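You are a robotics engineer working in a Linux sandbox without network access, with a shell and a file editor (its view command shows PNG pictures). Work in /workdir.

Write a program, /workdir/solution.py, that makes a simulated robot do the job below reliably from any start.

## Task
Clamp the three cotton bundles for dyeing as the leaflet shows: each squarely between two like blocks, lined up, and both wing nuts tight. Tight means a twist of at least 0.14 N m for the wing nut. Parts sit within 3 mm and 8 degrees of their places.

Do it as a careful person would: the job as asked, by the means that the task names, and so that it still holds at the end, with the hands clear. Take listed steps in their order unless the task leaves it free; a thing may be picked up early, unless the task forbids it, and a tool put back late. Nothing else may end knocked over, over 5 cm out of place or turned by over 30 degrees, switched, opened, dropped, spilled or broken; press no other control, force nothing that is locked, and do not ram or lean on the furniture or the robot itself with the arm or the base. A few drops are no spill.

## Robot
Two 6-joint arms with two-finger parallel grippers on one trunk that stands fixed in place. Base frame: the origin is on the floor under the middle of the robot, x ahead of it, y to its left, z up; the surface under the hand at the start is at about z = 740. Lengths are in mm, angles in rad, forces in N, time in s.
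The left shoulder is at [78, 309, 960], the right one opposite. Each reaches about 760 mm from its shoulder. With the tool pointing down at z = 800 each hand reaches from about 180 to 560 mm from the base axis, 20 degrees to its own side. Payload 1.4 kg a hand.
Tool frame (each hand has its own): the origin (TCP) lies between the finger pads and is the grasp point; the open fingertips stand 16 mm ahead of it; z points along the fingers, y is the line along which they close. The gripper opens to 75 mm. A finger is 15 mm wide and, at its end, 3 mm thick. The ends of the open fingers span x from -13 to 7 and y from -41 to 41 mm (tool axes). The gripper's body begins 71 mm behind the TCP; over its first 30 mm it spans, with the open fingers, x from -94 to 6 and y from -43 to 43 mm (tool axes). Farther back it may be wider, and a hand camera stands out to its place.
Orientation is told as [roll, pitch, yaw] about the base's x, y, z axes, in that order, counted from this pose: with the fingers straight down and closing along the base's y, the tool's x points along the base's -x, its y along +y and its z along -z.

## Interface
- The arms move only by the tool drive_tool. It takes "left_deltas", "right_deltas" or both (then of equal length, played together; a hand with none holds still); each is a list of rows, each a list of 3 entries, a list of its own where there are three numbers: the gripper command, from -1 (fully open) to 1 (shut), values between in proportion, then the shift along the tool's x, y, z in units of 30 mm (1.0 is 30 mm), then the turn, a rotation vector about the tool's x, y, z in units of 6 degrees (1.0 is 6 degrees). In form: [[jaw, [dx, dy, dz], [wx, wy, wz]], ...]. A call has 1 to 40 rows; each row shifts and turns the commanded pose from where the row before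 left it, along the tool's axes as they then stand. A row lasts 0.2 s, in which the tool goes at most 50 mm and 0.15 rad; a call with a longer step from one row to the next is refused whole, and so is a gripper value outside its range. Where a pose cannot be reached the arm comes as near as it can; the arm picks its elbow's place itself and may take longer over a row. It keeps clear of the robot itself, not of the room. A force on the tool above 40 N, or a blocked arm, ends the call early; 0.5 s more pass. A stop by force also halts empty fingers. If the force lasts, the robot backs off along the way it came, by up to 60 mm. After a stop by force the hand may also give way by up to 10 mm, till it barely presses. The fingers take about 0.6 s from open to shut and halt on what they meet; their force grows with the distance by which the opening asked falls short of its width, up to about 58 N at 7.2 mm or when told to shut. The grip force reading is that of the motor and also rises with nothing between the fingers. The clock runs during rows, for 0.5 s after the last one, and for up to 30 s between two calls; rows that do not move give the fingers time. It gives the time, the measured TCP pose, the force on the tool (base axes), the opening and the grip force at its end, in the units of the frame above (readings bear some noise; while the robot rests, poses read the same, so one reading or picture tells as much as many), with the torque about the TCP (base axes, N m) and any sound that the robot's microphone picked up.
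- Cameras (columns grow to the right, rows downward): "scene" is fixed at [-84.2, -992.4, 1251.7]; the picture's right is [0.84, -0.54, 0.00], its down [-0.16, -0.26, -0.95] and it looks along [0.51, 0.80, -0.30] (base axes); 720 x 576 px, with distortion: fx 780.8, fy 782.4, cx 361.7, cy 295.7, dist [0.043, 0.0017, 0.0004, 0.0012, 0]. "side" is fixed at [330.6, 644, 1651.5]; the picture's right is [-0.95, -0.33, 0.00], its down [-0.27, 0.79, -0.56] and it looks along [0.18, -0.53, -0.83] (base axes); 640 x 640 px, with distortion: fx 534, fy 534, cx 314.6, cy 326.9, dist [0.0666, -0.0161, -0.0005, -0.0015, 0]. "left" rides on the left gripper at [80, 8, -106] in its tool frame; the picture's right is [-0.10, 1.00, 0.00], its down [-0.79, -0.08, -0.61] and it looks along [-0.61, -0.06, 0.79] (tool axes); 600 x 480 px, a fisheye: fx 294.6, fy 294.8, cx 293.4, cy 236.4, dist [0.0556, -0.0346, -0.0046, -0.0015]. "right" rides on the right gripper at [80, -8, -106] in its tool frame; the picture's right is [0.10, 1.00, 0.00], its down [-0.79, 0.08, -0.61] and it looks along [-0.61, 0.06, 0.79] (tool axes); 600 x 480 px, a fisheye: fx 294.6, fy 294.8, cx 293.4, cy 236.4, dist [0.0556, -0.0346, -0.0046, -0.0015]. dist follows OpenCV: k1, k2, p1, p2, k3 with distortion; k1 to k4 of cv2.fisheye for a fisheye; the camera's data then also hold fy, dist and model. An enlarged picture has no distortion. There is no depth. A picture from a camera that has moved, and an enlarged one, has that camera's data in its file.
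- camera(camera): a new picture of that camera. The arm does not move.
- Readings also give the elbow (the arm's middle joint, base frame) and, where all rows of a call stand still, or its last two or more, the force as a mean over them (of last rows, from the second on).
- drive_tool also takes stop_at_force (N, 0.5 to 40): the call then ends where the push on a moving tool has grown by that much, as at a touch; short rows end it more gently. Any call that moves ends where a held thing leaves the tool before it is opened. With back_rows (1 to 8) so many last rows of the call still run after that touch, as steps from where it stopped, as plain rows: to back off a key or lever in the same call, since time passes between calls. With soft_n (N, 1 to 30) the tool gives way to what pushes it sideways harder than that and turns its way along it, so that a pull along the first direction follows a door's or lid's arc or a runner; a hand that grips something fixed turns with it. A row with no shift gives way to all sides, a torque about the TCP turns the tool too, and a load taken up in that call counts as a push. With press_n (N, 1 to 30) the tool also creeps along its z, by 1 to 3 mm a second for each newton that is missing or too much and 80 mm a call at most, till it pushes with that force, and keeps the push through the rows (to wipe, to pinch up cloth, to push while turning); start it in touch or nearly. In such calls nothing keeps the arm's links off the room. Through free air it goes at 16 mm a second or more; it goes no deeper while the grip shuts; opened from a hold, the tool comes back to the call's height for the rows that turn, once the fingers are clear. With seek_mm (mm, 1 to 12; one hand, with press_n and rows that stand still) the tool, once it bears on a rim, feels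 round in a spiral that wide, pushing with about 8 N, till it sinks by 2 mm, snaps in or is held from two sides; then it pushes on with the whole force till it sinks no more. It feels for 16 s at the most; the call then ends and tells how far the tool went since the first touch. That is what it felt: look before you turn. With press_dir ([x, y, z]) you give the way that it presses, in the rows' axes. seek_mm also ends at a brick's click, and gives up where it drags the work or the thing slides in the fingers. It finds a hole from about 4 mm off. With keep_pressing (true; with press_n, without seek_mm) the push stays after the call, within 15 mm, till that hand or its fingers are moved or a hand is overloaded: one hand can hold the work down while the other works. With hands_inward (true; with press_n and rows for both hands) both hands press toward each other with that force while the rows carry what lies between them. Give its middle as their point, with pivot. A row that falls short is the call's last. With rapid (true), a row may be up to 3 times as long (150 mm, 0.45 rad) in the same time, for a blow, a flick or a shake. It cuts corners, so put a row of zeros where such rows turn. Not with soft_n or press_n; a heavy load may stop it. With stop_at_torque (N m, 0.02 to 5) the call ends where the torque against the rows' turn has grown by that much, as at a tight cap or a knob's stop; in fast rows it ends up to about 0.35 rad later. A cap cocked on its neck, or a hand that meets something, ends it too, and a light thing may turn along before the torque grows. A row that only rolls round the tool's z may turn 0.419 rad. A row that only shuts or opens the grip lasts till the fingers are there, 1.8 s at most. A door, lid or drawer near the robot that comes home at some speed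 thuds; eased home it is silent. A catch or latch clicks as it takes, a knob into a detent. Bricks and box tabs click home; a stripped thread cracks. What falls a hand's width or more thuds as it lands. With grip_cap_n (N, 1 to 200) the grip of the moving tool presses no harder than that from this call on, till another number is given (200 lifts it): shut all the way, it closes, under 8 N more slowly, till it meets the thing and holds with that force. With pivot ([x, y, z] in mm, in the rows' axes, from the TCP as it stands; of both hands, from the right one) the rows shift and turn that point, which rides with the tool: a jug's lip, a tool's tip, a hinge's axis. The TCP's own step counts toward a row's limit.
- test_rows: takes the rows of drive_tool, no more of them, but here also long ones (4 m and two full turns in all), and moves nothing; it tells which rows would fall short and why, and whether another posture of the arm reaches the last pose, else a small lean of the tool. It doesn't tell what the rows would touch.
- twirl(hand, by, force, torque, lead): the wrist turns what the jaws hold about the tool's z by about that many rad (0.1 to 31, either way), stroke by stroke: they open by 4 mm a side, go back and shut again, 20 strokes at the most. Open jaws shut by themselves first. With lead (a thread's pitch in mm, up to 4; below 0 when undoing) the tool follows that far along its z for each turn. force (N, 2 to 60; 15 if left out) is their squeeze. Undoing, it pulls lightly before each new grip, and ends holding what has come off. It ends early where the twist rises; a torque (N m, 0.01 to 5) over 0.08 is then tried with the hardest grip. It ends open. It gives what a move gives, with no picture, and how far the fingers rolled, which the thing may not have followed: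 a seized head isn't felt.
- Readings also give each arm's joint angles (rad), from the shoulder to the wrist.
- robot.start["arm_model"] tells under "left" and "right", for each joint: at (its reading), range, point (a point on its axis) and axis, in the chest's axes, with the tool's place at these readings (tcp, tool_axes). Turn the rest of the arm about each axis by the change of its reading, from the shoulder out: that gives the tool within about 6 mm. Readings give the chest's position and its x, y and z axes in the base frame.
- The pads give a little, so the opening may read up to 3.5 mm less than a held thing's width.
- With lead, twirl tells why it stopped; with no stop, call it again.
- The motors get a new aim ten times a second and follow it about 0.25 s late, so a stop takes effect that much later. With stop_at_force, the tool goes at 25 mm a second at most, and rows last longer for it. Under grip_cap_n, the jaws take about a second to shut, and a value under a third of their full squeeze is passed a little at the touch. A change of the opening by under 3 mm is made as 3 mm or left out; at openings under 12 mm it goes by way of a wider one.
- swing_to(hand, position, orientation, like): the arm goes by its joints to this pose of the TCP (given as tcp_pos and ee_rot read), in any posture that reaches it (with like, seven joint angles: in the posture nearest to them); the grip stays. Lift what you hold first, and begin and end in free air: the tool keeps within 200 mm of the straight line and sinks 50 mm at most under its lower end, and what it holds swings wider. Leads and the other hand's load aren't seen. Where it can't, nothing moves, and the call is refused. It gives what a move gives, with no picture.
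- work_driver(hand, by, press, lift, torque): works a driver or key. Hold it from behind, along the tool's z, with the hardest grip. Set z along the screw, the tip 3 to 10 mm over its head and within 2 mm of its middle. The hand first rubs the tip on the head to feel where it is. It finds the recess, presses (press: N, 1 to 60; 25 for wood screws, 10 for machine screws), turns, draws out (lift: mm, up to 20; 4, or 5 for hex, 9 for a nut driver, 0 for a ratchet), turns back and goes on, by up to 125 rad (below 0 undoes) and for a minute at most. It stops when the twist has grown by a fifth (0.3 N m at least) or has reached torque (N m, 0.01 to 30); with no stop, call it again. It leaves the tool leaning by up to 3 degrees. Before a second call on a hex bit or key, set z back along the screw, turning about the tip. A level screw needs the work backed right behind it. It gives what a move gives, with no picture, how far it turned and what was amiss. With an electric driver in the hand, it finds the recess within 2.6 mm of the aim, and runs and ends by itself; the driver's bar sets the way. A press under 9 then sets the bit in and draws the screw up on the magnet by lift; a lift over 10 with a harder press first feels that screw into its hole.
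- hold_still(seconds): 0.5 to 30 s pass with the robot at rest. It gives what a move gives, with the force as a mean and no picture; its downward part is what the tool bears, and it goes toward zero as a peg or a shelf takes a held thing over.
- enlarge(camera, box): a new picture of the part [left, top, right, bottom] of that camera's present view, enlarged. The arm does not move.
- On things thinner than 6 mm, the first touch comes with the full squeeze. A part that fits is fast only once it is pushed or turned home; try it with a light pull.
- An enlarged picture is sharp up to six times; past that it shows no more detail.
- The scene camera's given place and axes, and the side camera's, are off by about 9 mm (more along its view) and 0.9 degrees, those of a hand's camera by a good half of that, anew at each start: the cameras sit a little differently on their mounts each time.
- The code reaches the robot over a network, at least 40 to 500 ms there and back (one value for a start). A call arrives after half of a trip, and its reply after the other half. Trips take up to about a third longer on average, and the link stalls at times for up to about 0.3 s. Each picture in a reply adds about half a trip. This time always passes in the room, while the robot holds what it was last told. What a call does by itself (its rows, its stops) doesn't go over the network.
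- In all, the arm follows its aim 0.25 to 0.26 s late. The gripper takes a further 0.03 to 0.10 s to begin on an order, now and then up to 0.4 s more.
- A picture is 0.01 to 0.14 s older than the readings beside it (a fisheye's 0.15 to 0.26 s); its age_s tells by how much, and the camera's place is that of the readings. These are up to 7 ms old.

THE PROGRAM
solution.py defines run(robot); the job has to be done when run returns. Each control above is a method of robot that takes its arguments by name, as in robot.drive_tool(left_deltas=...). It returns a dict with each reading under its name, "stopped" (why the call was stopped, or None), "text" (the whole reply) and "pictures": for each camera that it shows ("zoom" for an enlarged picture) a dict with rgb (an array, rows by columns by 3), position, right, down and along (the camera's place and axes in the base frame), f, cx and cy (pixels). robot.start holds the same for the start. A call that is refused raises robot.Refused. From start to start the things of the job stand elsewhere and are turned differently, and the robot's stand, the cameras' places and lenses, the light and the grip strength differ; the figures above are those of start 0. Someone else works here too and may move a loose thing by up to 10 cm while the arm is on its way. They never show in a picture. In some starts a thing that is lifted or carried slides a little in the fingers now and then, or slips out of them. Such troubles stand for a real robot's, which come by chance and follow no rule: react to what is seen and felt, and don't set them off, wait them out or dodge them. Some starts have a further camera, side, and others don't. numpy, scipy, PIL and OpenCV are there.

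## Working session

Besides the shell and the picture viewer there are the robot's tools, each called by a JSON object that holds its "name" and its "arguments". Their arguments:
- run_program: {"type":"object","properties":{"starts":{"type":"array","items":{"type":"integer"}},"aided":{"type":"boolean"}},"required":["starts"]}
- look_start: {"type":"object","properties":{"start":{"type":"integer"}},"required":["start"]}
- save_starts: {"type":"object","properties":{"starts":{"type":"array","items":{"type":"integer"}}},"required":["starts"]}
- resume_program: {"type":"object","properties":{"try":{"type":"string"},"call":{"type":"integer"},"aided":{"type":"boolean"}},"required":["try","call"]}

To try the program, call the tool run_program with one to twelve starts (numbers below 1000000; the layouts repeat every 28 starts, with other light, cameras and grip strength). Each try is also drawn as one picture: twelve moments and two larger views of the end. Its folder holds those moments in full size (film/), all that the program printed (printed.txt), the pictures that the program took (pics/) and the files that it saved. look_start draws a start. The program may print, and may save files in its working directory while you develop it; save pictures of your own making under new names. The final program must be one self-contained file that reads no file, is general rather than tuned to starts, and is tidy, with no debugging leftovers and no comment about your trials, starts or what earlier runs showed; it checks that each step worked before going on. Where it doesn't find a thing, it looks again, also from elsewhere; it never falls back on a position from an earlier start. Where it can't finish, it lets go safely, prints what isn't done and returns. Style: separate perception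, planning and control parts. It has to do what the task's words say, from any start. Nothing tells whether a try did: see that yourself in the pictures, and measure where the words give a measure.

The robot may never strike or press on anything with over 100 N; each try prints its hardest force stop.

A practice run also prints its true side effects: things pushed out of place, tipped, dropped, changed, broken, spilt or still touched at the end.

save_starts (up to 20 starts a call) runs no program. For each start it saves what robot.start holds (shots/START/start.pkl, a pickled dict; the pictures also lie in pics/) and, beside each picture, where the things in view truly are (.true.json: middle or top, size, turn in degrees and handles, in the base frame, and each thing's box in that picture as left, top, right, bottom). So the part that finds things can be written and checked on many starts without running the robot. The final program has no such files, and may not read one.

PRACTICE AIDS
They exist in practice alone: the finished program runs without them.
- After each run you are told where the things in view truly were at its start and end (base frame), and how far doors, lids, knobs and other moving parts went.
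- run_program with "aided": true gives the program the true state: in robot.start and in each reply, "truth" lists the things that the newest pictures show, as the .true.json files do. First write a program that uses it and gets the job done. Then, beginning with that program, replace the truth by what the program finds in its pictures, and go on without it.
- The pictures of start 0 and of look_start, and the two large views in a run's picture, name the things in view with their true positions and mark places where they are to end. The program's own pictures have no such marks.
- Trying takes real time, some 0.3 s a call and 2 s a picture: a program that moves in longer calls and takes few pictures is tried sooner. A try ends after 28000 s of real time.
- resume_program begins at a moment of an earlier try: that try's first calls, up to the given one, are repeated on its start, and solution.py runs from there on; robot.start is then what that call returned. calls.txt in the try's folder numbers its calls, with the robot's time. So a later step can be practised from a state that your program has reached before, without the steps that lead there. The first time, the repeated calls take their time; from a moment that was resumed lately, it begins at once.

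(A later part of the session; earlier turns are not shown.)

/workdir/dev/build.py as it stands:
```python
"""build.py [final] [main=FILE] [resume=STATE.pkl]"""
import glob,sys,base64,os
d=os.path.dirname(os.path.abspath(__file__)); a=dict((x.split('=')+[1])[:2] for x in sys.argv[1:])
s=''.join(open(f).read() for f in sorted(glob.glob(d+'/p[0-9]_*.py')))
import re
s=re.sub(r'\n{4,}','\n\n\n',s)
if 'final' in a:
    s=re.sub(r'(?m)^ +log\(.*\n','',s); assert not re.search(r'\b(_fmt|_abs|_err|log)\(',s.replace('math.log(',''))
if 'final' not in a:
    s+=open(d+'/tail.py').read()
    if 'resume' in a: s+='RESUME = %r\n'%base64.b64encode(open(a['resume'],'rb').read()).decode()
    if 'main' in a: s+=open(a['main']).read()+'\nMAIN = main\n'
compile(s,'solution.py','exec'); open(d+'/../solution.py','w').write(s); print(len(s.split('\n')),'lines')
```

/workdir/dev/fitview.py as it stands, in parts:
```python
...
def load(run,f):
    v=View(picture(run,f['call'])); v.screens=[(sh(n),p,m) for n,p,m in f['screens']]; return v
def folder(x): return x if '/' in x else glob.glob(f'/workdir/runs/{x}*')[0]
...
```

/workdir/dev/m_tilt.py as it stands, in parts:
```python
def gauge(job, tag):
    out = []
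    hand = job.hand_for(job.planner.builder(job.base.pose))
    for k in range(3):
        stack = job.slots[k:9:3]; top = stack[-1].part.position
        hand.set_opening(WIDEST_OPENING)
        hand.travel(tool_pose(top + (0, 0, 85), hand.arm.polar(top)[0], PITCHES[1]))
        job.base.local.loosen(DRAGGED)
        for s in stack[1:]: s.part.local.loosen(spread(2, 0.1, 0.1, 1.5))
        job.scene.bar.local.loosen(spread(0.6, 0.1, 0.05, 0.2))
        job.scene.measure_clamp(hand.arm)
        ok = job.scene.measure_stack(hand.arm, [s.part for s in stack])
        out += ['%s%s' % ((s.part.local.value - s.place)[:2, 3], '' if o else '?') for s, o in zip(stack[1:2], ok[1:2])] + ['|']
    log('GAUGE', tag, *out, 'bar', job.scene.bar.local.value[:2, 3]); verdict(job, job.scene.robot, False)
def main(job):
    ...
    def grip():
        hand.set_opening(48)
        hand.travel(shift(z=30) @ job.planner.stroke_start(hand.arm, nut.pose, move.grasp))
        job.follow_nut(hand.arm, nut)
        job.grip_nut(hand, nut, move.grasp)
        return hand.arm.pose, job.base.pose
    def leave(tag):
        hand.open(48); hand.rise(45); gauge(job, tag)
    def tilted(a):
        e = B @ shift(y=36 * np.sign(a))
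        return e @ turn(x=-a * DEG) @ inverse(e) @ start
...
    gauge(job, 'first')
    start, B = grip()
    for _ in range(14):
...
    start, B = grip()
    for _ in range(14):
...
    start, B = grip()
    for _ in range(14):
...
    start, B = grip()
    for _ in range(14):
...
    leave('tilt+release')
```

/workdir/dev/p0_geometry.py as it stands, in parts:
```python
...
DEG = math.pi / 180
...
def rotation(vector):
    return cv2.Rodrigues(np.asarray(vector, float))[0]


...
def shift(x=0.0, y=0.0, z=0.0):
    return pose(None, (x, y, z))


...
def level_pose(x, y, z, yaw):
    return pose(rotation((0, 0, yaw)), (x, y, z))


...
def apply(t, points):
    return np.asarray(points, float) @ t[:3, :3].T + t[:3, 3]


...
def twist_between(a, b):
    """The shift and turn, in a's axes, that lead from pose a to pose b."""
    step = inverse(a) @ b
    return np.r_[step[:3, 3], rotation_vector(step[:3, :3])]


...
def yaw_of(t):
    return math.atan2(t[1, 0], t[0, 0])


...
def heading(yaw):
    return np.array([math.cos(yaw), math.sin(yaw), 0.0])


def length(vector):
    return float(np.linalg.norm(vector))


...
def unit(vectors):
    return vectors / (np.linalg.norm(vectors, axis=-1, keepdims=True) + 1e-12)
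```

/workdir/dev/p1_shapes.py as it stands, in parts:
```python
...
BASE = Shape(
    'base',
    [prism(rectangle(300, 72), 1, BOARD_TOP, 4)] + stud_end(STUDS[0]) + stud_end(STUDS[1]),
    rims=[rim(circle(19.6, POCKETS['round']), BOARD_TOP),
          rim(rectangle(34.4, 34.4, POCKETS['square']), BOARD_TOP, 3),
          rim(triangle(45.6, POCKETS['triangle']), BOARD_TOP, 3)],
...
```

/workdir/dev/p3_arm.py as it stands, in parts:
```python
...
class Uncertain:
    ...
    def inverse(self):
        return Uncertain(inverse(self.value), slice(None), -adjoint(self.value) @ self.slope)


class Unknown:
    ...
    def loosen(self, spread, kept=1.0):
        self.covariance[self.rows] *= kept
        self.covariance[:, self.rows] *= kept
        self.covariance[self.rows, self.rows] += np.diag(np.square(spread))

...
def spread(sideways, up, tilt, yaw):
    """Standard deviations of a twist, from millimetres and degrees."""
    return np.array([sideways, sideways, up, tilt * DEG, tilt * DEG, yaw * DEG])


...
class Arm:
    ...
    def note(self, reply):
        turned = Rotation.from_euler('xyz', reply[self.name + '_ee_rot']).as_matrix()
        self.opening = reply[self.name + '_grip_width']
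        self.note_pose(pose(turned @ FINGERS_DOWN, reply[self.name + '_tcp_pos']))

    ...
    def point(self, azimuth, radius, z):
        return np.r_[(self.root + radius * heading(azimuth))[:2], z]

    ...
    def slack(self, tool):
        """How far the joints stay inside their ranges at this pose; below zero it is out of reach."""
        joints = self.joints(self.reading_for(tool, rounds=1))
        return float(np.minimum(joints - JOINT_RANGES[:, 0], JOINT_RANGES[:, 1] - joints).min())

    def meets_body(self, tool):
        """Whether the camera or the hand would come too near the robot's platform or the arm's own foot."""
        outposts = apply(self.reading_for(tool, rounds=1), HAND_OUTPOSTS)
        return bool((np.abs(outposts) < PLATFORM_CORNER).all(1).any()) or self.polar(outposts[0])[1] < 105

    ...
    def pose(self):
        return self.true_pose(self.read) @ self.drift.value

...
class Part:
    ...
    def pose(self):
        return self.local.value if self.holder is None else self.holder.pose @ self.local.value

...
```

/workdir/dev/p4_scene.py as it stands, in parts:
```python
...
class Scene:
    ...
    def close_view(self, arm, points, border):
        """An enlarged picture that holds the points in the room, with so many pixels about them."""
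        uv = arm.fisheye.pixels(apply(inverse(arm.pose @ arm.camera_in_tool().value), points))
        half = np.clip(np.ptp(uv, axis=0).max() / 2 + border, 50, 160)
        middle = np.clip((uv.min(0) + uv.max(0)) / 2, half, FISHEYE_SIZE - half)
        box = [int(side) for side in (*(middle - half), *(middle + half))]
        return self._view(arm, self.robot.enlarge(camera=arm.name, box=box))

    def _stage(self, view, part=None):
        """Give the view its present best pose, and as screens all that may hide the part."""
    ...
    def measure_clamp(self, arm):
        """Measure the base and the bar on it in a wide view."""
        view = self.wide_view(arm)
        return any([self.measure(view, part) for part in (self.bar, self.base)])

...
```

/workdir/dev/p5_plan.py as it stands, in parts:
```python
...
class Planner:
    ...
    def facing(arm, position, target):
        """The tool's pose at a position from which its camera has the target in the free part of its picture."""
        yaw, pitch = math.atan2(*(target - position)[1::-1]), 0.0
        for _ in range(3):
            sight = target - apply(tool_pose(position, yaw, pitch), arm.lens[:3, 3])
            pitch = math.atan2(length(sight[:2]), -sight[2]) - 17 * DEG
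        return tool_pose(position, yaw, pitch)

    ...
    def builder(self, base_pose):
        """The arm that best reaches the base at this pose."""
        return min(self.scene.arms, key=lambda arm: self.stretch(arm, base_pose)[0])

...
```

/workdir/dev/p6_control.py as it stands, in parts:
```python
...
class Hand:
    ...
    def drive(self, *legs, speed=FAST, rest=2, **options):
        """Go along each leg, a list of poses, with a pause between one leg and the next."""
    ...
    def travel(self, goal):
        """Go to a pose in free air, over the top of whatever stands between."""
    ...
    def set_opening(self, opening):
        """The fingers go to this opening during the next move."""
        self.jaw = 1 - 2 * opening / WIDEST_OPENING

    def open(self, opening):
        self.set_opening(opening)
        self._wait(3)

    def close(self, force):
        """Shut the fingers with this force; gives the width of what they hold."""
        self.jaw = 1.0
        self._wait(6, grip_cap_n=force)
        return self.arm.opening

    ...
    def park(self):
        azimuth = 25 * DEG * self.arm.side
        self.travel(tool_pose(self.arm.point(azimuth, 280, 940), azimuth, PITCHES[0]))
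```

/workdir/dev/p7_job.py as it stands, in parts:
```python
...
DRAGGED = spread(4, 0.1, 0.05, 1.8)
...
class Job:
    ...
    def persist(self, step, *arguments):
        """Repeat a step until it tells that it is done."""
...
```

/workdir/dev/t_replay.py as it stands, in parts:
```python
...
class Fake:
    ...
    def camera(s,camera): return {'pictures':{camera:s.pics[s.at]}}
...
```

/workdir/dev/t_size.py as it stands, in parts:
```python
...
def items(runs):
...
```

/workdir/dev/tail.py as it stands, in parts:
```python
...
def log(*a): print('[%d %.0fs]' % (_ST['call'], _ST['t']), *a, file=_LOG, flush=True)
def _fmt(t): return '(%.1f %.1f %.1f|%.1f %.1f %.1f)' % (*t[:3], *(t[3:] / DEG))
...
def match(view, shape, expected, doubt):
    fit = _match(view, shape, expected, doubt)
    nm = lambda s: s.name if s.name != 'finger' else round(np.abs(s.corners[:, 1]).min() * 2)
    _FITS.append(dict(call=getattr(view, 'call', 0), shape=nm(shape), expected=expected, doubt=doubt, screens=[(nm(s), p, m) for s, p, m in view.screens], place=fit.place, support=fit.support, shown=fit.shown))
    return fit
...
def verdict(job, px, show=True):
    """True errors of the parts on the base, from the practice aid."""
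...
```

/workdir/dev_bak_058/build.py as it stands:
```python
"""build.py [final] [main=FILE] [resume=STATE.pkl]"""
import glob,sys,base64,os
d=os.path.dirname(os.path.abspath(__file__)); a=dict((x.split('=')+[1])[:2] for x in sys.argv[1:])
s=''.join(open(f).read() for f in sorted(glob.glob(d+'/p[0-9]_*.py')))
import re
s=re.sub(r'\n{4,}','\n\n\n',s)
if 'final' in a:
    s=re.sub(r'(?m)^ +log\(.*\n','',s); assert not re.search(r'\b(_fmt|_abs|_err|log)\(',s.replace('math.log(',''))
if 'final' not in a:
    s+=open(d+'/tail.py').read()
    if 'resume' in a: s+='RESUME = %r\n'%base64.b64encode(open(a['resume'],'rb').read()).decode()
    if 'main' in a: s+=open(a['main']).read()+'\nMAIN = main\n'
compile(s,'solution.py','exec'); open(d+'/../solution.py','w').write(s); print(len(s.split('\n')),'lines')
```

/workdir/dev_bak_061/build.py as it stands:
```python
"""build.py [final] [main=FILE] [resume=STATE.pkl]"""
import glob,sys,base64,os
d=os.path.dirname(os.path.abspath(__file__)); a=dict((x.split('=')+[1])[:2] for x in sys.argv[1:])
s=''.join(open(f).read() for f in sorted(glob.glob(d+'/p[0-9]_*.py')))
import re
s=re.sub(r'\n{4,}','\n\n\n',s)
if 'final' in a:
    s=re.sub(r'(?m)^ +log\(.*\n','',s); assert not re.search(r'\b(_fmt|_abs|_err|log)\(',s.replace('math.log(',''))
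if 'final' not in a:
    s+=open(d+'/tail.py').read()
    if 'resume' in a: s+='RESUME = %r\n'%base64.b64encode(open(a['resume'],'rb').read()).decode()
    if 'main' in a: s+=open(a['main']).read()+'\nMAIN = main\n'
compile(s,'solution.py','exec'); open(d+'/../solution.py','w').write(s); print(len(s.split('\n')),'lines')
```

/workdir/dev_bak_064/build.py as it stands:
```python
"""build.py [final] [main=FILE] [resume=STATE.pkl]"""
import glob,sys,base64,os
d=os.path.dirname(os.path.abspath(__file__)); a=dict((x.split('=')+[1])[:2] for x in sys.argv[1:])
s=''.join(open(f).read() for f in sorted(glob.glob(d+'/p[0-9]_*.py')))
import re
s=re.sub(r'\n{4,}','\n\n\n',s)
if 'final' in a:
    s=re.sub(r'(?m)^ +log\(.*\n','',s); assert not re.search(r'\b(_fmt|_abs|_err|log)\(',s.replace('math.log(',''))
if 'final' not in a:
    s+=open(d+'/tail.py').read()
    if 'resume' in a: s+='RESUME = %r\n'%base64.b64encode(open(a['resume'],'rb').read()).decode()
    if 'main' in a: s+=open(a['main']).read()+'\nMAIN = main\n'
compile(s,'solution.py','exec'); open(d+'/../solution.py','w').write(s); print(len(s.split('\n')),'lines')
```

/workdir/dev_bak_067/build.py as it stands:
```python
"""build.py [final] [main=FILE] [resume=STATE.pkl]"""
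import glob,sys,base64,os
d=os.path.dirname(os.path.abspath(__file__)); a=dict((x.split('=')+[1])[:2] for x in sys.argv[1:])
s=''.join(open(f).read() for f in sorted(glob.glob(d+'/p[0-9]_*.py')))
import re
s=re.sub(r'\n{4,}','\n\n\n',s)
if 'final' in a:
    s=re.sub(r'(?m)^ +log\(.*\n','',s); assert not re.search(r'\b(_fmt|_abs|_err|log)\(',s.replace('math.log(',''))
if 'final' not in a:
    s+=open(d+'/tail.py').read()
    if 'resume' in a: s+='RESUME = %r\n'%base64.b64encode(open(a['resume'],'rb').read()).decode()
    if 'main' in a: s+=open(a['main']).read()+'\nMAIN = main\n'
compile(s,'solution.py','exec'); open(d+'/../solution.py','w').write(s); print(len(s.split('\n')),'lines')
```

```bash
cd /workdir/dev && export OMP_NUM_THREADS=1 OPENBLAS_NUM_THREADS=1 && grep -E "grip_cap" ../runs/076_start290/log.txt | head -3 | cut -c1-200; python - <<'E'
s=open('m_tilt.py').read()
i=s.index("    gauge(job, 'first')")
s=s[:i]+'''    def ease(steps, rows=2):
        R = [[1 - 2 * w / 75, [0, 0, 0], [0, 0, 0]] for w in steps for _ in range(rows)]
        hand.reply = px.drive_tool(**{hand.arm.name + '_deltas': R}); hand.arm.note(hand.reply); hand.set_opening(steps[-1])
    def aside(d): return B @ shift(y=d) @ inverse(B) @ start
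    gauge(job, 'first')
    start, B = grip()
    for _ in range(14):
        hand.drive([tilted(2.5)]); ease([32, 35.1, 38.2, 41.3, 44.4, 48]); hand.drive([start]); hand.close(200)
    leave('tilt+eased release')
    start, B = grip()
    for _ in range(14):
        hand.open(48); hand.drive([aside(2.5)]); hand.close(5); hand.close(200); hand.drive([start])
    leave('off-centre gentle grip')
    start, B = grip()
    for _ in range(14):
        hand.open(48); hand.drive([aside(2.5)]); hand.close(200); hand.drive([start])
    leave('off-centre grip')
    start, B = grip()
    for _ in range(14):
        hand.drive([tilted(2.5)]); hand.open(48); hand.drive([start]); hand.close(200)
    leave('tilt+release')
'''
s=s.replace("zip(stack, ok)]","zip(stack[1:2], ok[1:2])]")
open('m_tilt.py','w').write(s)
E
python build.py main=m_tilt.py resume=../runs/073_start290/state_0653.pkl
```

```text
[681 1364s] drive_tool left 6 {'grip_cap_n': 200} [374.7, 414.6, 845.2] F [0.62, -0.12, 1.41] T [0.05, 0.03, 0.0] w 34.5 60.1 J -0.37 0.31 0.00 2.00 0.76 1.78 1.45 
[685 1370s] drive_tool left 6 {'grip_cap_n': 200} [374.0, 414.5, 845.0] F [-0.03, -0.47, 1.13] T [-0.01, 0.04, 0.01] w 34.3 59.9 J -0.37 0.30 0.00 2.01 0.75 1.79 1.45 
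[689 1377s] drive_tool left 6 {'grip_cap_n': 200} [374.5, 414.4, 845.0] F [-1.79, -0.92, 0.03] T [0.05, -0.12, -0.05] w 34.5 60.3 J -0.37 0.31 0.00 2.00 0.76 1.78 1.45 
2581 lines
```

{"name": "resume_program", "arguments": {"try": "073_start290", "call": 653, "aided": true}}

```text
start 290: the program ran to its end; ended at 1946 s after 329 calls; force stops 0; side effects: none; picture: runs/077_start290/film.png
truly, at the start (base frame, mm): dye clamp base middle [456.0, 288.0, 784.0], turned 136.0 degrees; round resist block middle [439.0, 466.0, 748.0], turned 171.0 degrees; round resist block middle [632.0, 566.0, 748.0], turned -55.0 degrees; folded cotton bundle middle [513.0, 8.0, 750.0], turned -91.0 degrees; square resist block middle [434.0, 554.0, 748.0], turned -80.0 degrees; square resist block middle [566.0, 652.0, 748.0], turned -119.0 degrees; folded cotton bundle middle [601.0, -49.0, 750.0], turned -118.0 degrees; triangle resist block middle [522.0, 540.0, 748.0], turned -85.0 degrees; triangle resist block middle [547.0, 462.0, 748.0], turned -94.0 degrees; folded cotton bundle middle [420.0, -217.0, 750.0], turned 93.0 degrees; clamp bar middle [662.0, 233.0, 746.0], turned -91.0 degrees; wing nut middle [384.0, 70.0, 750.0], turned 154.0 degrees; wing nut middle [420.0, -79.0, 750.0], turned -73.0 degrees
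truly, at the end (base frame, mm): dye clamp base middle [444.0, 309.0, 784.0], turned 126.0 degrees; round resist block middle [488.0, 246.0, 796.0], turned -73.0 degrees; folded cotton bundle middle [490.0, 247.0, 778.0], turned -145.0 degrees; square resist block middle [443.0, 305.0, 796.0], turned -144.0 degrees; folded cotton bundle middle [398.0, 369.0, 778.0], turned -147.0 degrees; triangle resist block middle [408.0, 370.0, 760.0], turned -115.0 degrees; triangle resist block middle [408.0, 366.0, 796.0], turned -116.0 degrees; folded cotton bundle middle [444.0, 308.0, 778.0], turned 126.0 degrees; clamp bar middle [445.0, 309.0, 810.0], turned -54.0 degrees; wing nut middle [368.0, 414.0, 832.0], turned -154.0 degrees; wing nut middle [520.0, 203.0, 826.0], turned -31.0 degrees; centre medallion middle [455.0, -615.0, 744.0], turned -90.0 degrees; red fabric petal middle [401.0, -715.0, 746.0], turned -88.0 degrees; blue fabric petal middle [506.0, -716.0, 746.0], turned -79.0 degrees; purple fabric petal middle [401.0, -801.0, 746.0], turned -82.0 degrees; dye clamp leaflet middle [825.0, 221.0, 873.0], turned -97.0 degrees
ro(-1 1|0) sq(-3 3|0) tr(-0 0|-1) bu(-1 -1|-1) bu(-1 1|0) bu(-0 2|-3) ro(-1 1|0) sq(-3 3|0) tr(-3 3|-2) ba(-1 -1|0) nu(-0 1|826) nu(-0 -0|832)
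calls 982 sim 1942.4 cpu 31 missing []
```

```bash
cd /workdir && grep -E "GAUGE|VERDICT|Error|TROUBLE" runs/077_start290/log.txt | cut -c1-250; cd dev; W=0 python t_trace.py 077_start290 | cut -c1-60 | awk '{print $3,$9}' | uniq -c | head -70 | tr '\n' ';'
```

```text
[662 1327s] GAUGE first [0.9 0.5] | [1.2 0.5] | [0.7 1.3] | bar [0.3 0.1]
[663 1327s] VERDICT ro(-0 1|-0) sq(-1 -0|0) tr(-0 0|-0) bu(-0 1|0) bu(-0 0|1) bu(0 1|0) ro(-0 1|-0) sq(-1 -0|0) tr(-2 2|-0) ba(-0 0|0) nu(-0 -1|826) nu(-0 -0|832)
[738 1495s] GAUGE tilt+eased release [ 0.2 -2. ] | [ 1.1 -0.1] | [-0.5  1. ] | bar [-0.4 -0.7]
[739 1495s] VERDICT ro(-1 0|-0) sq(-2 2|0) tr(-0 0|-0) bu(-0 -1|0) bu(-0 0|1) bu(-1 1|-2) ro(-1 0|-0) sq(-2 2|0) tr(-2 2|-1) ba(-0 0|0) nu(0 0|826) nu(0 -1|832)
[828 1669s] GAUGE off-centre gentle grip [ 1.3 -2.9] | [ 1.4 -0.5] | [-0.1  0.3] | bar [-0.4 -0.9]
[829 1669s] VERDICT ro(0 -1|-0) sq(-2 1|0) tr(-0 0|-0) bu(-0 -3|0) bu(-0 0|1) bu(-0 1|-1) ro(0 -1|-0) sq(-2 1|0) tr(-2 2|-1) ba(-1 -1|0) nu(0 0|826) nu(0 1|832)
[904 1806s] GAUGE off-centre grip [ 0.7 -2.7] | [1.2 0.5] | [0.2 0.2] | bar [-0.9 -0.5]
[905 1806s] VERDICT ro(0 -1|-0) sq(-1 2|1) tr(1 1|-0) bu(0 -2|0) bu(1 1|2) bu(0 1|-1) ro(0 -1|-0) sq(-1 2|1) tr(-2 3|-1) ba(0 0|0) nu(0 0|826) nu(0 1|832)
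[980 1942s] GAUGE tilt+release [-0.1 -2. ] | [0.8 0.3] | [-0.2  1.1] | bar [-0.8 -0.9]
[981 1942s] VERDICT ro(-1 1|0) sq(-3 3|0) tr(-0 0|-1) bu(-1 -1|-1) bu(-1 1|0) bu(-0 2|-3) ro(-1 1|0) sq(-3 3|0) tr(-3 3|-2) ba(-1 -1|0) nu(-0 1|826) nu(-0 -0|832)
[982 1942s] VERDICT ro(-1 1|0) sq(-3 3|0) tr(-0 0|-1) bu(-1 -1|-1) bu(-1 1|0) bu(-0 2|-3) ro(-1 1|0) sq(-3 3|0) tr(-3 3|-2) ba(-1 -1|0) nu(-0 1|826) nu(-0 -0|832)
      1 grip 0;      1 step 2;      1 grip 0;      1 step 2;      1 grip 0;      1 step 2;      1 grip 0;      1 step 2;      1 grip 0;      1 step 2;      1 grip 0;      1 step 2;      1 grip 0;      1 step 2;      1 grip 0;      1 step 2;      1 grip 0;      1 step 2;      1 grip 0;      1 step 2;      1 grip 0;      1 step 2;      1 grip 0;      1 step 2;      1 grip 0;      1 step 2;      1 grip 0;      1 step 2;      4 grip 0;      1 step 0;      2 grip 0;      1 step 0;      2 grip 0;      1 step 0;      2 grip 0;      1 step 0;      2 grip 0;      1 step 0;      2 grip 0;      1 step 0;      2 grip 0;      1 step 0;      2 grip 0;      1 step 0;      2 grip 0;      1 step 0;      2 grip 0;      1 step 0;      2 grip 0;      1 step 1;      2 grip 0;      1 step 0;      2 grip 0;      1 step 0;      2 grip 0;      1 step 0;      2 grip 0;      1 step 0;      1 grip 0;      1 step 0;      1 grip 0;      1 step 0;      1 grip 0;      1 step 0;      1 grip 0;      1 step 0;      1 grip 0;      1 step 0;      1 grip 0;      1 step 0;/workdir/dev/t_trace.py:20: RuntimeWarning: Mean of empty slice
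  sm=np.nanmean([x[6] for x in rows[max(0,i-W):i+W+1]],0)
```

```bash
cd /workdir/dev && export OMP_NUM_THREADS=1 OPENBLAS_NUM_THREADS=1 && cat > t_tr2.py <<'E'
"""t_tr2.py RUN from to: true base-frame offsets of bundles, uppers and bar at each drive call"""
from fitview import *
run=folder(sys.argv[1]); TR=pickle.load(open(run+'/trace.pkl','rb')); lo,hi=int(sys.argv[2]),int(sys.argv[3])
cen=lambda t:np.array(t['centre'],float)-6.25*('triangle' in t['name'])*heading((t['yaw']+90)*DEG)
for c,name,r,pics,k in TR:
    if not lo<=c<=hi or name!='drive_tool': continue
    T=r.get('truth') or []; T=T['things'] if isinstance(T,dict) else T
    b=[t for t in T if 'base' in t['name'].split()]
    if not b: continue
    b=b[0]; R=rotation((0,0,-b['yaw']*DEG)); o={}
    for t in T:
        v=R@(cen(t)-b['centre'])
        if abs(v[0])<100 and abs(v[1])<20 and t is not b: o[(int(t['centre'][2]>785)+int(t['centre'][2]>770)+int(t['centre'][2]>805),round(v[0]/76))]=(v[1]+4*('triangle' in t['name']),t)
    h=min(('left','right'),key=lambda h:r[h+'_tcp_pos'][2])
    f=lambda l:' '.join('%4.1f'%o[(l,i)][0] if (l,i) in o else '   .' for i in(-1,0,1))
    print(c,'w%2.0f'%r[h+'_grip_width'],[int(x) for x in b['centre']],int(b['yaw']),'t',b['tilt'],'| bu',f(1),'| up',f(2),'| bar %4.1f'%o[(3,0)][0] if (3,0) in o else '', 'z',[int(t['centre'][2]) for _,t in o.values()],'tilts',[t['tilt'] for _,t in o.values()])
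E
python t_tr2.py 077_start290 668 735 | cut -c1-150
```

```text
668 w48 [448, 306, 784] 126 t 0 | bu  0.8  0.0  1.4 | up  0.8 -0.2  1.6 | bar  0.0 z [796, 778, 796, 778, 760, 796, 778, 810] tilts [0, 0, 0, 0, 0, 0,
670 w48 [448, 306, 784] 126 t 0 | bu  0.8  0.0  1.4 | up  0.8 -0.2  1.6 | bar  0.0 z [796, 778, 796, 778, 760, 796, 778, 810] tilts [0, 0, 0, 0, 0, 0,
671 w34 [449, 306, 784] 126 t 0 | bu  1.7  0.8  1.4 | up  1.7  0.6  2.4 | bar  0.8 z [796, 778, 796, 778, 760, 796, 778, 810] tilts [0, 0, 0, 0, 0, 0,
672 w34 [447, 305, 785] 126 t 2 | bu  0.8  0.0  1.4 | up  2.2  1.2  2.4 | bar  0.8 z [797, 779, 797, 779, 762, 797, 779, 811] tilts [2, 2, 2, 2, 2, 2,
673 w48 [447, 305, 784] 126 t 0 | bu -0.6  0.0  2.8 | up  0.8  1.2  3.1 | bar -0.6 z [796, 778, 796, 778, 760, 796, 778, 810] tilts [0, 0, 0, 0, 0, 0,
674 w48 [447, 305, 784] 126 t 0 | bu -0.6  0.0  2.8 | up  0.8  1.2  3.1 | bar -0.6 z [796, 778, 796, 778, 760, 796, 778, 810] tilts [0, 0, 0, 0, 0, 0,
675 w34 [448, 306, 784] 126 t 0 | bu  0.8  0.6  1.1 | up  2.2  0.4  2.2 | bar -0.8 z [796, 778, 796, 778, 760, 796, 778, 810] tilts [0, 0, 0, 0, 0, 0,
676 w34 [447, 305, 785] 126 t 2 | bu  0.8  0.0  1.1 | up  2.2  1.2  2.2 | bar  0.0 z [797, 779, 797, 779, 761, 797, 779, 811] tilts [2, 2, 2, 2, 2, 2,
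677 w48 [447, 305, 784] 126 t 0 | bu  0.3  0.0  1.9 | up  1.7  1.2  3.0 | bar  0.0 z [796, 778, 796, 778, 760, 796, 778, 810] tilts [0, 0, 0, 0, 0, 0,
678 w48 [447, 305, 784] 126 t 0 | bu  0.3  0.0  1.9 | up  1.7  1.2  3.0 | bar  0.0 z [796, 778, 796, 778, 760, 796, 778, 810] tilts [0, 0, 0, 0, 0, 0,
679 w34 [448, 306, 784] 126 t 0 | bu  0.8  0.6  1.1 | up  2.2  0.4  0.7 | bar  0.0 z [796, 778, 796, 778, 760, 796, 778, 810] tilts [0, 0, 0, 0, 0, 0,
680 w34 [447, 305, 785] 126 t 2 | bu  0.8  0.0  0.6 | up  3.1  1.2  2.1 | bar  1.4 z [797, 779, 797, 779, 761, 797, 779, 811] tilts [2, 2, 2, 2, 2, 2,
681 w48 [447, 305, 784] 126 t 0 | bu  0.8  0.0  1.1 | up  1.7  1.2  1.6 | bar  0.0 z [796, 778, 796, 778, 760, 796, 778, 810] tilts [0, 0, 0, 0, 0, 0,
682 w48 [447, 305, 784] 126 t 0 | bu  0.8  0.0  1.1 | up  1.7  1.2  1.6 | bar  0.0 z [796, 778, 796, 778, 760, 796, 778, 810] tilts [0, 0, 0, 0, 0, 0,
683 w34 [448, 305, 784] 126 t 0 | bu  0.3  0.0  0.6 | up  1.7 -0.2  1.6 | bar -0.6 z [796, 778, 796, 778, 760, 796, 778, 810] tilts [0, 0, 0, 0, 0, 0,
684 w34 [447, 305, 785] 126 t 2 | bu  0.8  0.6  1.1 | up  3.1  1.2  2.2 | bar  1.4 z [797, 779, 797, 779, 761, 797, 779, 811] tilts [2, 2, 2, 2, 2, 2,
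685 w48 [447, 305, 784] 126 t 0 | bu  0.8  0.6  1.9 | up  2.2  1.2  3.0 | bar  1.4 z [796, 778, 796, 778, 760, 796, 778, 810] tilts [0, 0, 0, 0, 0, 0,
686 w48 [447, 305, 784] 126 t 0 | bu  0.8  0.6  1.9 | up  2.2  1.2  3.0 | bar  1.4 z [796, 778, 796, 778, 760, 796, 778, 810] tilts [0, 0, 0, 0, 0, 0,
687 w34 [448, 305, 784] 126 t 0 | bu  0.8  0.0 -0.3 | up  3.1  0.6  0.8 | bar  0.0 z [796, 778, 796, 778, 760, 796, 778, 810] tilts [0, 0, 0, 0, 0, 0,
688 w34 [446, 304, 785] 126 t 2 | bu  0.8 -0.8 -0.8 | up  2.2  0.4  0.8 | bar  0.0 z [797, 779, 797, 779, 762, 797, 779, 811] tilts [2, 2, 2, 2, 2, 2,
689 w48 [447, 305, 784] 126 t 0 | bu  0.8  0.6  1.1 | up  2.2  1.2  1.3 | bar  0.0 z [796, 778, 796, 778, 760, 796, 778, 810] tilts [0, 0, 0, 0, 0, 0,
690 w48 [447, 305, 784] 126 t 0 | bu  0.8  0.6  1.1 | up  2.2  1.2  1.3 | bar  0.0 z [796, 778, 796, 778, 760, 796, 778, 810] tilts [0, 0, 0, 0, 0, 0,
691 w34 [448, 306, 784] 126 t 0 | bu  0.8  0.6 -0.3 | up  2.2  1.2 -0.0 | bar -0.8 z [796, 778, 796, 778, 760, 796, 778, 810] tilts [0, 0, 0, 0, 0, 0,
692 w34 [447, 305, 785] 126 t 2 | bu  0.8  0.0 -0.3 | up  3.1  1.2  1.3 | bar  0.6 z [797, 779, 797, 779, 761, 797, 779, 811] tilts [2, 2, 2, 2, 2, 2,
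693 w48 [447, 305, 784] 126 t 0 | bu -0.6  0.6  1.1 | up  1.7  2.0  1.3 | bar  0.0 z [796, 778, 796, 778, 760, 796, 778, 810] tilts [0, 0, 0, 0, 0, 0,
694 w48 [447, 305, 784] 126 t 0 | bu -0.6  0.6  1.1 | up  1.7  2.0  1.3 | bar  0.0 z [796, 778, 796, 778, 760, 796, 778, 810] tilts [0, 0, 0, 0, 0, 0,
695 w34 [447, 305, 784] 126 t 0 | bu -0.6 -0.8 -1.1 | up  0.8  0.4 -0.0 | bar -0.8 z [796, 778, 796, 778, 760, 796, 778, 810] tilts [0, 0, 0, 0, 0, 0,
696 w34 [446, 305, 785] 126 t 2 | bu  0.0 -0.2 -0.5 | up  2.2  1.8  0.5 | bar  0.6 z [797, 779, 797, 779, 761, 797, 779, 811] tilts [2, 2, 2, 2, 2, 2,
697 w48 [446, 305, 784] 126 t 0 | bu -1.4  0.6  1.1 | up  0.8  1.8  1.3 | bar -0.8 z [796, 778, 796, 778, 760, 796, 778, 810] tilts [0, 0, 0, 0, 0, 0,
698 w48 [446, 305, 784] 126 t 0 | bu -1.4  0.6  1.1 | up  0.8  1.8  1.3 | bar -0.8 z [796, 778, 796, 778, 760, 796, 778, 810] tilts [0, 0, 0, 0, 0, 0,
699 w34 [447, 305, 784] 126 t 0 | bu -0.6 -0.8 -1.1 | up  0.8  0.4 -0.0 | bar -0.8 z [796, 778, 796, 778, 760, 796, 778, 810] tilts [0, 0, 0, 0, 0, 0,
700 w34 [446, 304, 785] 126 t 2 | bu -0.6 -0.8 -1.1 | up  1.7  1.2 -0.0 | bar  0.0 z [797, 779, 797, 779, 761, 797, 779, 811] tilts [2, 2, 2, 2, 2, 2,
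701 w48 [446, 305, 784] 126 t 0 | bu -1.4  0.6  0.3 | up  0.0  1.8  1.3 | bar -0.8 z [796, 778, 796, 778, 760, 796, 778, 810] tilts [0, 0, 0, 0, 0, 0,
702 w48 [446, 305, 784] 126 t 0 | bu -1.4  0.6  0.3 | up  0.0  1.8  1.3 | bar -0.8 z [796, 778, 796, 778, 760, 796, 778, 810] tilts [0, 0, 0, 0, 0, 0,
703 w34 [448, 305, 784] 126 t 0 | bu -0.6  0.0 -0.3 | up  0.8  1.2  0.8 | bar -0.8 z [796, 778, 796, 778, 760, 796, 778, 810] tilts [0, 0, 0, 0, 0, 0,
704 w34 [446, 304, 785] 126 t 2 | bu -1.4 -0.8 -1.1 | up  0.8  1.2  0.8 | bar  0.0 z [797, 779, 797, 779, 762, 797, 779, 811] tilts [2, 2, 2, 2, 2, 2,
705 w48 [446, 305, 784] 126 t 0 | bu -0.8  0.6  0.3 | up  1.4  1.8  1.3 | bar -0.2 z [796, 778, 796, 778, 760, 796, 778, 810] tilts [0, 0, 0, 0, 0, 0,
706 w48 [446, 305, 784] 126 t 0 | bu -0.8  0.6  0.3 | up  1.4  1.8  1.3 | bar -0.2 z [796, 778, 796, 778, 760, 796, 778, 810] tilts [0, 0, 0, 0, 0, 0,
707 w34 [447, 305, 784] 126 t 0 | bu  0.0 -0.8 -1.1 | up  1.4  1.2 -0.0 | bar -0.8 z [796, 778, 796, 778, 760, 796, 778, 810] tilts [0, 0, 0, 0, 0, 0,
708 w34 [446, 304, 785] 126 t 2 | bu -0.6  0.0 -0.3 | up  2.2  2.0  1.3 | bar  0.6 z [797, 779, 797, 779, 761, 797, 779, 811] tilts [2, 2, 2, 2, 2, 2,
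709 w48 [446, 305, 784] 126 t 0 | bu  0.0  0.6  0.3 | up  1.4  1.8  1.3 | bar -0.2 z [796, 778, 796, 778, 760, 796, 778, 810] tilts [0, 0, 0, 0, 0, 0,
710 w48 [446, 305, 784] 126 t 0 | bu  0.0  0.6  0.3 | up  1.4  1.8  1.3 | bar -0.2 z [796, 778, 796, 778, 760, 796, 778, 810] tilts [0, 0, 0, 0, 0, 0,
711 w34 [447, 305, 784] 126 t 0 | bu  0.0 -0.8 -1.1 | up  2.2  1.2 -0.1 | bar -0.8 z [796, 778, 796, 778, 760, 796, 778, 810] tilts [0, 0, 0, 0, 0, 0,
712 w34 [446, 304, 785] 126 t 2 | bu  0.0  0.0 -0.3 | up  2.2  2.6  1.3 | bar  0.0 z [797, 779, 797, 779, 762, 797, 779, 811] tilts [2, 2, 2, 2, 2, 2,
713 w48 [446, 305, 784] 126 t 0 | bu -0.8  0.6  0.3 | up  1.4  2.6  1.8 | bar -0.2 z [796, 778, 796, 778, 760, 796, 778, 810] tilts [0, 0, 0, 0, 0, 0,
714 w48 [446, 305, 784] 126 t 0 | bu -0.8  0.6  0.3 | up  1.4  2.6  1.8 | bar -0.2 z [796, 778, 796, 778, 760, 796, 778, 810] tilts [0, 0, 0, 0, 0, 0,
715 w34 [448, 305, 784] 126 t 0 | bu -0.6  0.0 -1.1 | up  2.2  1.2 -0.1 | bar -0.8 z [796, 778, 796, 778, 760, 796, 778, 810] tilts [0, 0, 0, 0, 0, 0,
716 w34 [446, 304, 785] 126 t 2 | bu -1.4 -0.8 -1.7 | up  2.2  1.2 -0.1 | bar -0.8 z [797, 779, 797, 779, 762, 797, 779, 811] tilts [2, 2, 2, 2, 2, 2,
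717 w48 [447, 305, 784] 126 t 0 | bu -1.4  0.0 -0.3 | up  0.8  1.2  1.3 | bar -0.8 z [796, 778, 796, 778, 760, 796, 778, 810] tilts [0, 0, 0, 0, 0, 0,
718 w48 [447, 305, 784] 126 t 0 | bu -1.4  0.0 -0.3 | up  0.8  1.2  1.3 | bar -0.8 z [796, 778, 796, 778, 760, 796, 778, 810] tilts [0, 0, 0, 0, 0, 0,
719 w34 [448, 305, 784] 126 t 0 | bu -0.6  0.0 -0.3 | up  1.7  2.0  0.7 | bar  0.0 z [796, 778, 796, 778, 760, 796, 778, 810] tilts [0, 0, 0, 0, 0, 0,
720 w34 [446, 304, 785] 126 t 2 | bu -1.4 -0.8 -0.3 | up  0.8  1.2  1.3 | bar  0.0 z [797, 779, 797, 779, 761, 797, 779, 811] tilts [2, 2, 2, 2, 2, 2,
721 w48 [447, 305, 784] 126 t 0 | bu -1.4 -0.8  1.1 | up  0.8  1.2  2.1 | bar  0.0 z [796, 778, 796, 778, 760, 796, 778, 810] tilts [0, 0, 0, 0, 0, 0,
722 w48 [447, 305, 784] 126 t 0 | bu -1.4 -0.8  1.1 | up  0.8  1.2  2.1 | bar  0.0 z [796, 778, 796, 778, 760, 796, 778, 810] tilts [0, 0, 0, 0, 0, 0,
723 w34 [448, 305, 784] 126 t 0 | bu -1.4  0.0  0.6 | up  0.8  1.2  2.1 | bar  0.0 z [796, 778, 796, 778, 760, 796, 778, 810] tilts [0, 0, 0, 0, 0, 0,
724 w34 [446, 305, 785] 126 t 2 | bu -2.2 -0.2  0.3 | up  1.4  1.8  2.7 | bar  0.6 z [797, 779, 797, 779, 761, 797, 779, 811] tilts [2, 2, 2, 2, 2, 2,
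725 w48 [446, 305, 784] 126 t 0 | bu -1.4  0.6  1.1 | up  0.0  1.8  2.7 | bar -0.2 z [796, 778, 796, 778, 760, 796, 778, 810] tilts [0, 0, 0, 0, 0, 0,
726 w48 [446, 305, 784] 126 t 0 | bu -1.4  0.6  1.1 | up  0.0  1.8  2.7 | bar -0.2 z [796, 778, 796, 778, 760, 796, 778, 810] tilts [0, 0, 0, 0, 0, 0,
727 w34 [447, 305, 784] 126 t 0 | bu -1.4  0.0  1.1 | up  0.0  1.8  2.1 | bar  0.0 z [796, 778, 796, 778, 760, 796, 778, 810] tilts [0, 0, 0, 0, 0, 0,
728 w48 [447, 305, 784] 126 t 0 | bu -1.4  0.0  1.1 | up  0.0  1.8  2.1 | bar  0.0 z [796, 778, 796, 778, 760, 796, 778, 810] tilts [0, 0, 0, 0, 0, 0,
729 w48 [447, 305, 784] 126 t 0 | bu -1.4  0.0  1.1 | up  0.0  1.8  2.1 | bar  0.0 z [796, 778, 796, 778, 760, 796, 778, 810] tilts [0, 0, 0, 0, 0, 0,
730 w75 [447, 305, 784] 126 t 0 | bu -1.4  0.0  1.1 | up  0.0  1.8  2.1 | bar  0.0 z [796, 778, 796, 778, 760, 796, 778, 810] tilts [0, 0, 0, 0, 0, 0,
733 w75 [447, 305, 784] 126 t 0 | bu -1.4  0.0  1.1 | up  0.0  1.8  2.1 | bar  0.0 z [796, 778, 796, 778, 760, 796, 778, 810] tilts [0, 0, 0, 0, 0, 0,
```

```bash
cd /workdir/dev && export OMP_NUM_THREADS=1 OPENBLAS_NUM_THREADS=1 && sed -n 147,188p p5_plan.py && cat > m_obs.py <<'E'
class Observer:
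    """Plain fits (no filter) of the base and the stacks from the idle hand's camera."""
    def __init__(s, job):
        s.job = job; sc = job.scene
        worker = job.planner.builder(job.base.pose)
        s.hand = next(h for a, h in job.hands.items() if a is not worker); arm = s.hand.arm
        job.hands[worker].park()
        target = job.base.position + (0, 0, 40)
        best = None
        for az in np.arange(0, 75, 5) * DEG * -arm.side:
            for r in (300, 350, 400, 450):
                p = arm.point(az, r, 860); t = job.planner.facing(arm, p, target)
                d = length((p - target)[:2]); side = abs(unit(p - target) @ job.base.pose[:3, 1])
                if arm.slack(t) > 0.05 and not arm.meets_body(t) and d > 290 and p[0] > 250:
                    c = d / 200 - 2 * side
                    if best is None or c < best[0]: best = (c, t)
        s.hand.set_opening(75); s.hand.travel(best[1]); s.hand.parked = lambda: True
        job.base.local.loosen(DRAGGED); sc.measure_clamp(arm); sc.measure_clamp(arm)
        s.parts = [x.part for x in job.slots[3:9]]; s.last = None; s.local = {p: p.local.value.copy() for p in s.parts}; s.base0 = None
    def look(s, tag):
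        job = s.job; sc = job.scene; arm = s.hand.arm
        pts = apply(job.base.pose, [(x, y, z) for x in (-125, 125) for y, z in ((-36, 0), (36, 0), (0, 76))])
        v = sc.close_view(arm, pts, 3); sc._stage(v, job.base)
        exp = inverse(v.pose) @ job.base.pose if s.base0 is None else s.base0
        fb = match(v, BASE, exp, np.diag(np.square(spread(4, 1, 1, 1.5)))); B = fb.place
        moved = twist_between(exp, B); s.base0 = B; out = []
        for p in s.parts:
            sc._stage(v, p); v.screens = [(sh, B @ inverse(job.base.pose) @ v.pose @ pl, m) if sh.name not in ('finger', 'palm', 'gripper') else (sh, pl, m) for sh, pl, m in v.screens]
            f = match(v, p.shape, B @ s.local[p], np.diag(np.square(spread(1.0, 0.02, 0.02, 1.0))))
            if f.support > 0.5: s.local[p] = level_pose(*(inverse(B) @ f.place)[:2, 3], s.local[p][2, 3], yaw_of(inverse(B) @ f.place))
            out.append(s.local[p][:2, 3].copy() if f.support > 0.5 else (np.nan, np.nan))
        out = np.array(out); d = out - s.last if s.last is not None else out * 0
        s.last = np.where(np.isnan(out), s.last if s.last is not None else out, out)
        log('OBS %-8s' % tag, 'base', _fmt(moved), 'dx', d[:, 0], 'dy', d[:, 1], 'y', out[:, 1])
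def main(job):
    obs = Observer(job); obs.look('first'); obs.look('again')
    grip, turn_ = Job.grip_nut, Job.turn_nut
    def grip_nut(self, hand, nut, grasp):
        hand.open(48); obs.look('released'); grip(self, hand, nut, grasp); obs.look('gripped')
    def turn_nut(self, *a):
        r = turn_(self, *a); obs.look('turned'); return r
    Job.grip_nut, Job.turn_nut = grip_nut, turn_nut
    for slot in job.slots[-2:]:
        job.persist(job.tighten, slot); obs.look('done'); verdict(job, job.scene.robot, False)
E
python build.py main=m_obs.py resume=../runs/073_start290/state_0516.pkl
```

```text
    @staticmethod
    def facing(arm, position, target):
        """The tool's pose at a position from which its camera has the target in the free part of its picture."""
        yaw, pitch = math.atan2(*(target - position)[1::-1]), 0.0
        for _ in range(3):
            sight = target - apply(tool_pose(position, yaw, pitch), arm.lens[:3, 3])
            pitch = math.atan2(length(sight[:2]), -sight[2]) - 17 * DEG
        return tool_pose(position, yaw, pitch)

    def watch_poses(self, watcher, worker, tool):
        """Two poses from which the watcher together best sees the bar's ends past the worker at this pose."""
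        base = self.scene.base.pose
        middle = apply(base, (0, 0, 60))
        ends = apply(base, [(x, 0, z) for x in STUDS for z in (BOARD_TOP + 10, STUD_TOP + 15)])
        busy, gripper, back = worker.skeleton(tool), gripper_shape(40), inverse(tool)

        def keeps_off(watching):
            return nearest(np.vstack([watcher.skeleton(watching), watching[:3, 3]]), np.vstack([busy, ends])) > 150

        poses, gains = [], []
        for offset, radius, z in itertools.product(range(-60, 31, 10), range(240, 600, 50), range(900, 1110, 40)):
            position = watcher.point(watcher.polar(middle)[0] - offset * DEG * watcher.side, radius, z)
            watching = self.facing(watcher, position, middle)
            if not 230 < position[0] < 560 or watcher.slack(watching) < 0.05 or watcher.meets_body(watching) \
                    or not keeps_off(watching):
                continue
            eye = apply(watching, watcher.lens[:3, 3])
            free = ~gripper.hides(apply(back, eye), apply(back, ends), 12.0)
            free &= [nearest(np.linspace(eye, end, 20), busy[:15]) > 60 for end in ends]
            sights = ends[1::2] - eye
            worth = (0.1 + 0.9 * free.reshape(2, 2).all(1)) * (400 / np.linalg.norm(sights, axis=1)) ** 2
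            worth *= ramp(unit(eye - middle)[2], 0.2, 0.45)
            poses.append(watching)
            gains.append([w * (np.eye(3) - np.outer(s, s)) for w, s in zip(worth, unit(sights))])
        gains = np.reshape(gains, (-1, 2, 3, 3))
        doubts = np.trace(np.linalg.inv(gains[:, None] + gains + 0.05 * np.eye(3)), axis1=3, axis2=4).sum(2)
        for pair in np.transpose(np.unravel_index(np.argsort(doubts, axis=None), doubts.shape)):
            if all(map(keeps_off, self.sweep(watcher, *(poses[k] for k in pair)))):
                return [poses[k] for k in pair]
        return []

2576 lines
```

{"name": "resume_program", "arguments": {"try": "073_start290", "call": 516, "aided": true}}

```text
start 290: the program ran to its end; ended at 1772 s after 361 calls; force stops 0; side effects: none; picture: runs/078_start290/film.png
truly, at the start (base frame, mm): dye clamp base middle [456.0, 288.0, 784.0], turned 136.0 degrees; round resist block middle [439.0, 466.0, 748.0], turned 171.0 degrees; round resist block middle [632.0, 566.0, 748.0], turned -55.0 degrees; folded cotton bundle middle [513.0, 8.0, 750.0], turned -91.0 degrees; square resist block middle [434.0, 554.0, 748.0], turned -80.0 degrees; square resist block middle [566.0, 652.0, 748.0], turned -119.0 degrees; folded cotton bundle middle [601.0, -49.0, 750.0], turned -118.0 degrees; triangle resist block middle [522.0, 540.0, 748.0], turned -85.0 degrees; triangle resist block middle [547.0, 462.0, 748.0], turned -94.0 degrees; folded cotton bundle middle [420.0, -217.0, 750.0], turned 93.0 degrees; clamp bar middle [662.0, 233.0, 746.0], turned -91.0 degrees; wing nut middle [384.0, 70.0, 750.0], turned 154.0 degrees; wing nut middle [420.0, -79.0, 750.0], turned -73.0 degrees
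truly, at the end (base frame, mm): dye clamp base middle [449.0, 302.0, 784.0], turned 120.0 degrees; round resist block middle [488.0, 237.0, 760.0], turned 23.0 degrees; round resist block middle [486.0, 236.0, 796.0], turned -77.0 degrees; folded cotton bundle middle [487.0, 236.0, 778.0], turned -149.0 degrees; square resist block middle [450.0, 302.0, 760.0], turned -60.0 degrees; square resist block middle [450.0, 301.0, 796.0], turned -149.0 degrees; folded cotton bundle middle [409.0, 366.0, 778.0], turned -150.0 degrees; triangle resist block middle [419.0, 366.0, 760.0], turned -120.0 degrees; triangle resist block middle [419.0, 363.0, 796.0], turned -120.0 degrees; folded cotton bundle middle [450.0, 302.0, 778.0], turned 122.0 degrees; clamp bar middle [449.0, 302.0, 810.0], turned -60.0 degrees; wing nut middle [383.0, 415.0, 826.0], turned -61.0 degrees; wing nut middle [515.0, 190.0, 826.0], turned -33.0 degrees
ro(0 -1|-0) sq(-1 -1|0) tr(-0 1|-0) bu(-0 0|1) bu(-1 -1|2) bu(-1 3|0) ro(0 1|-0) sq(-1 -0|1) tr(-3 3|-0) ba(-0 0|0) nu(0 -1|826) nu(1 1|826)
calls 877 sim 1770.0 cpu 127 missing []
```

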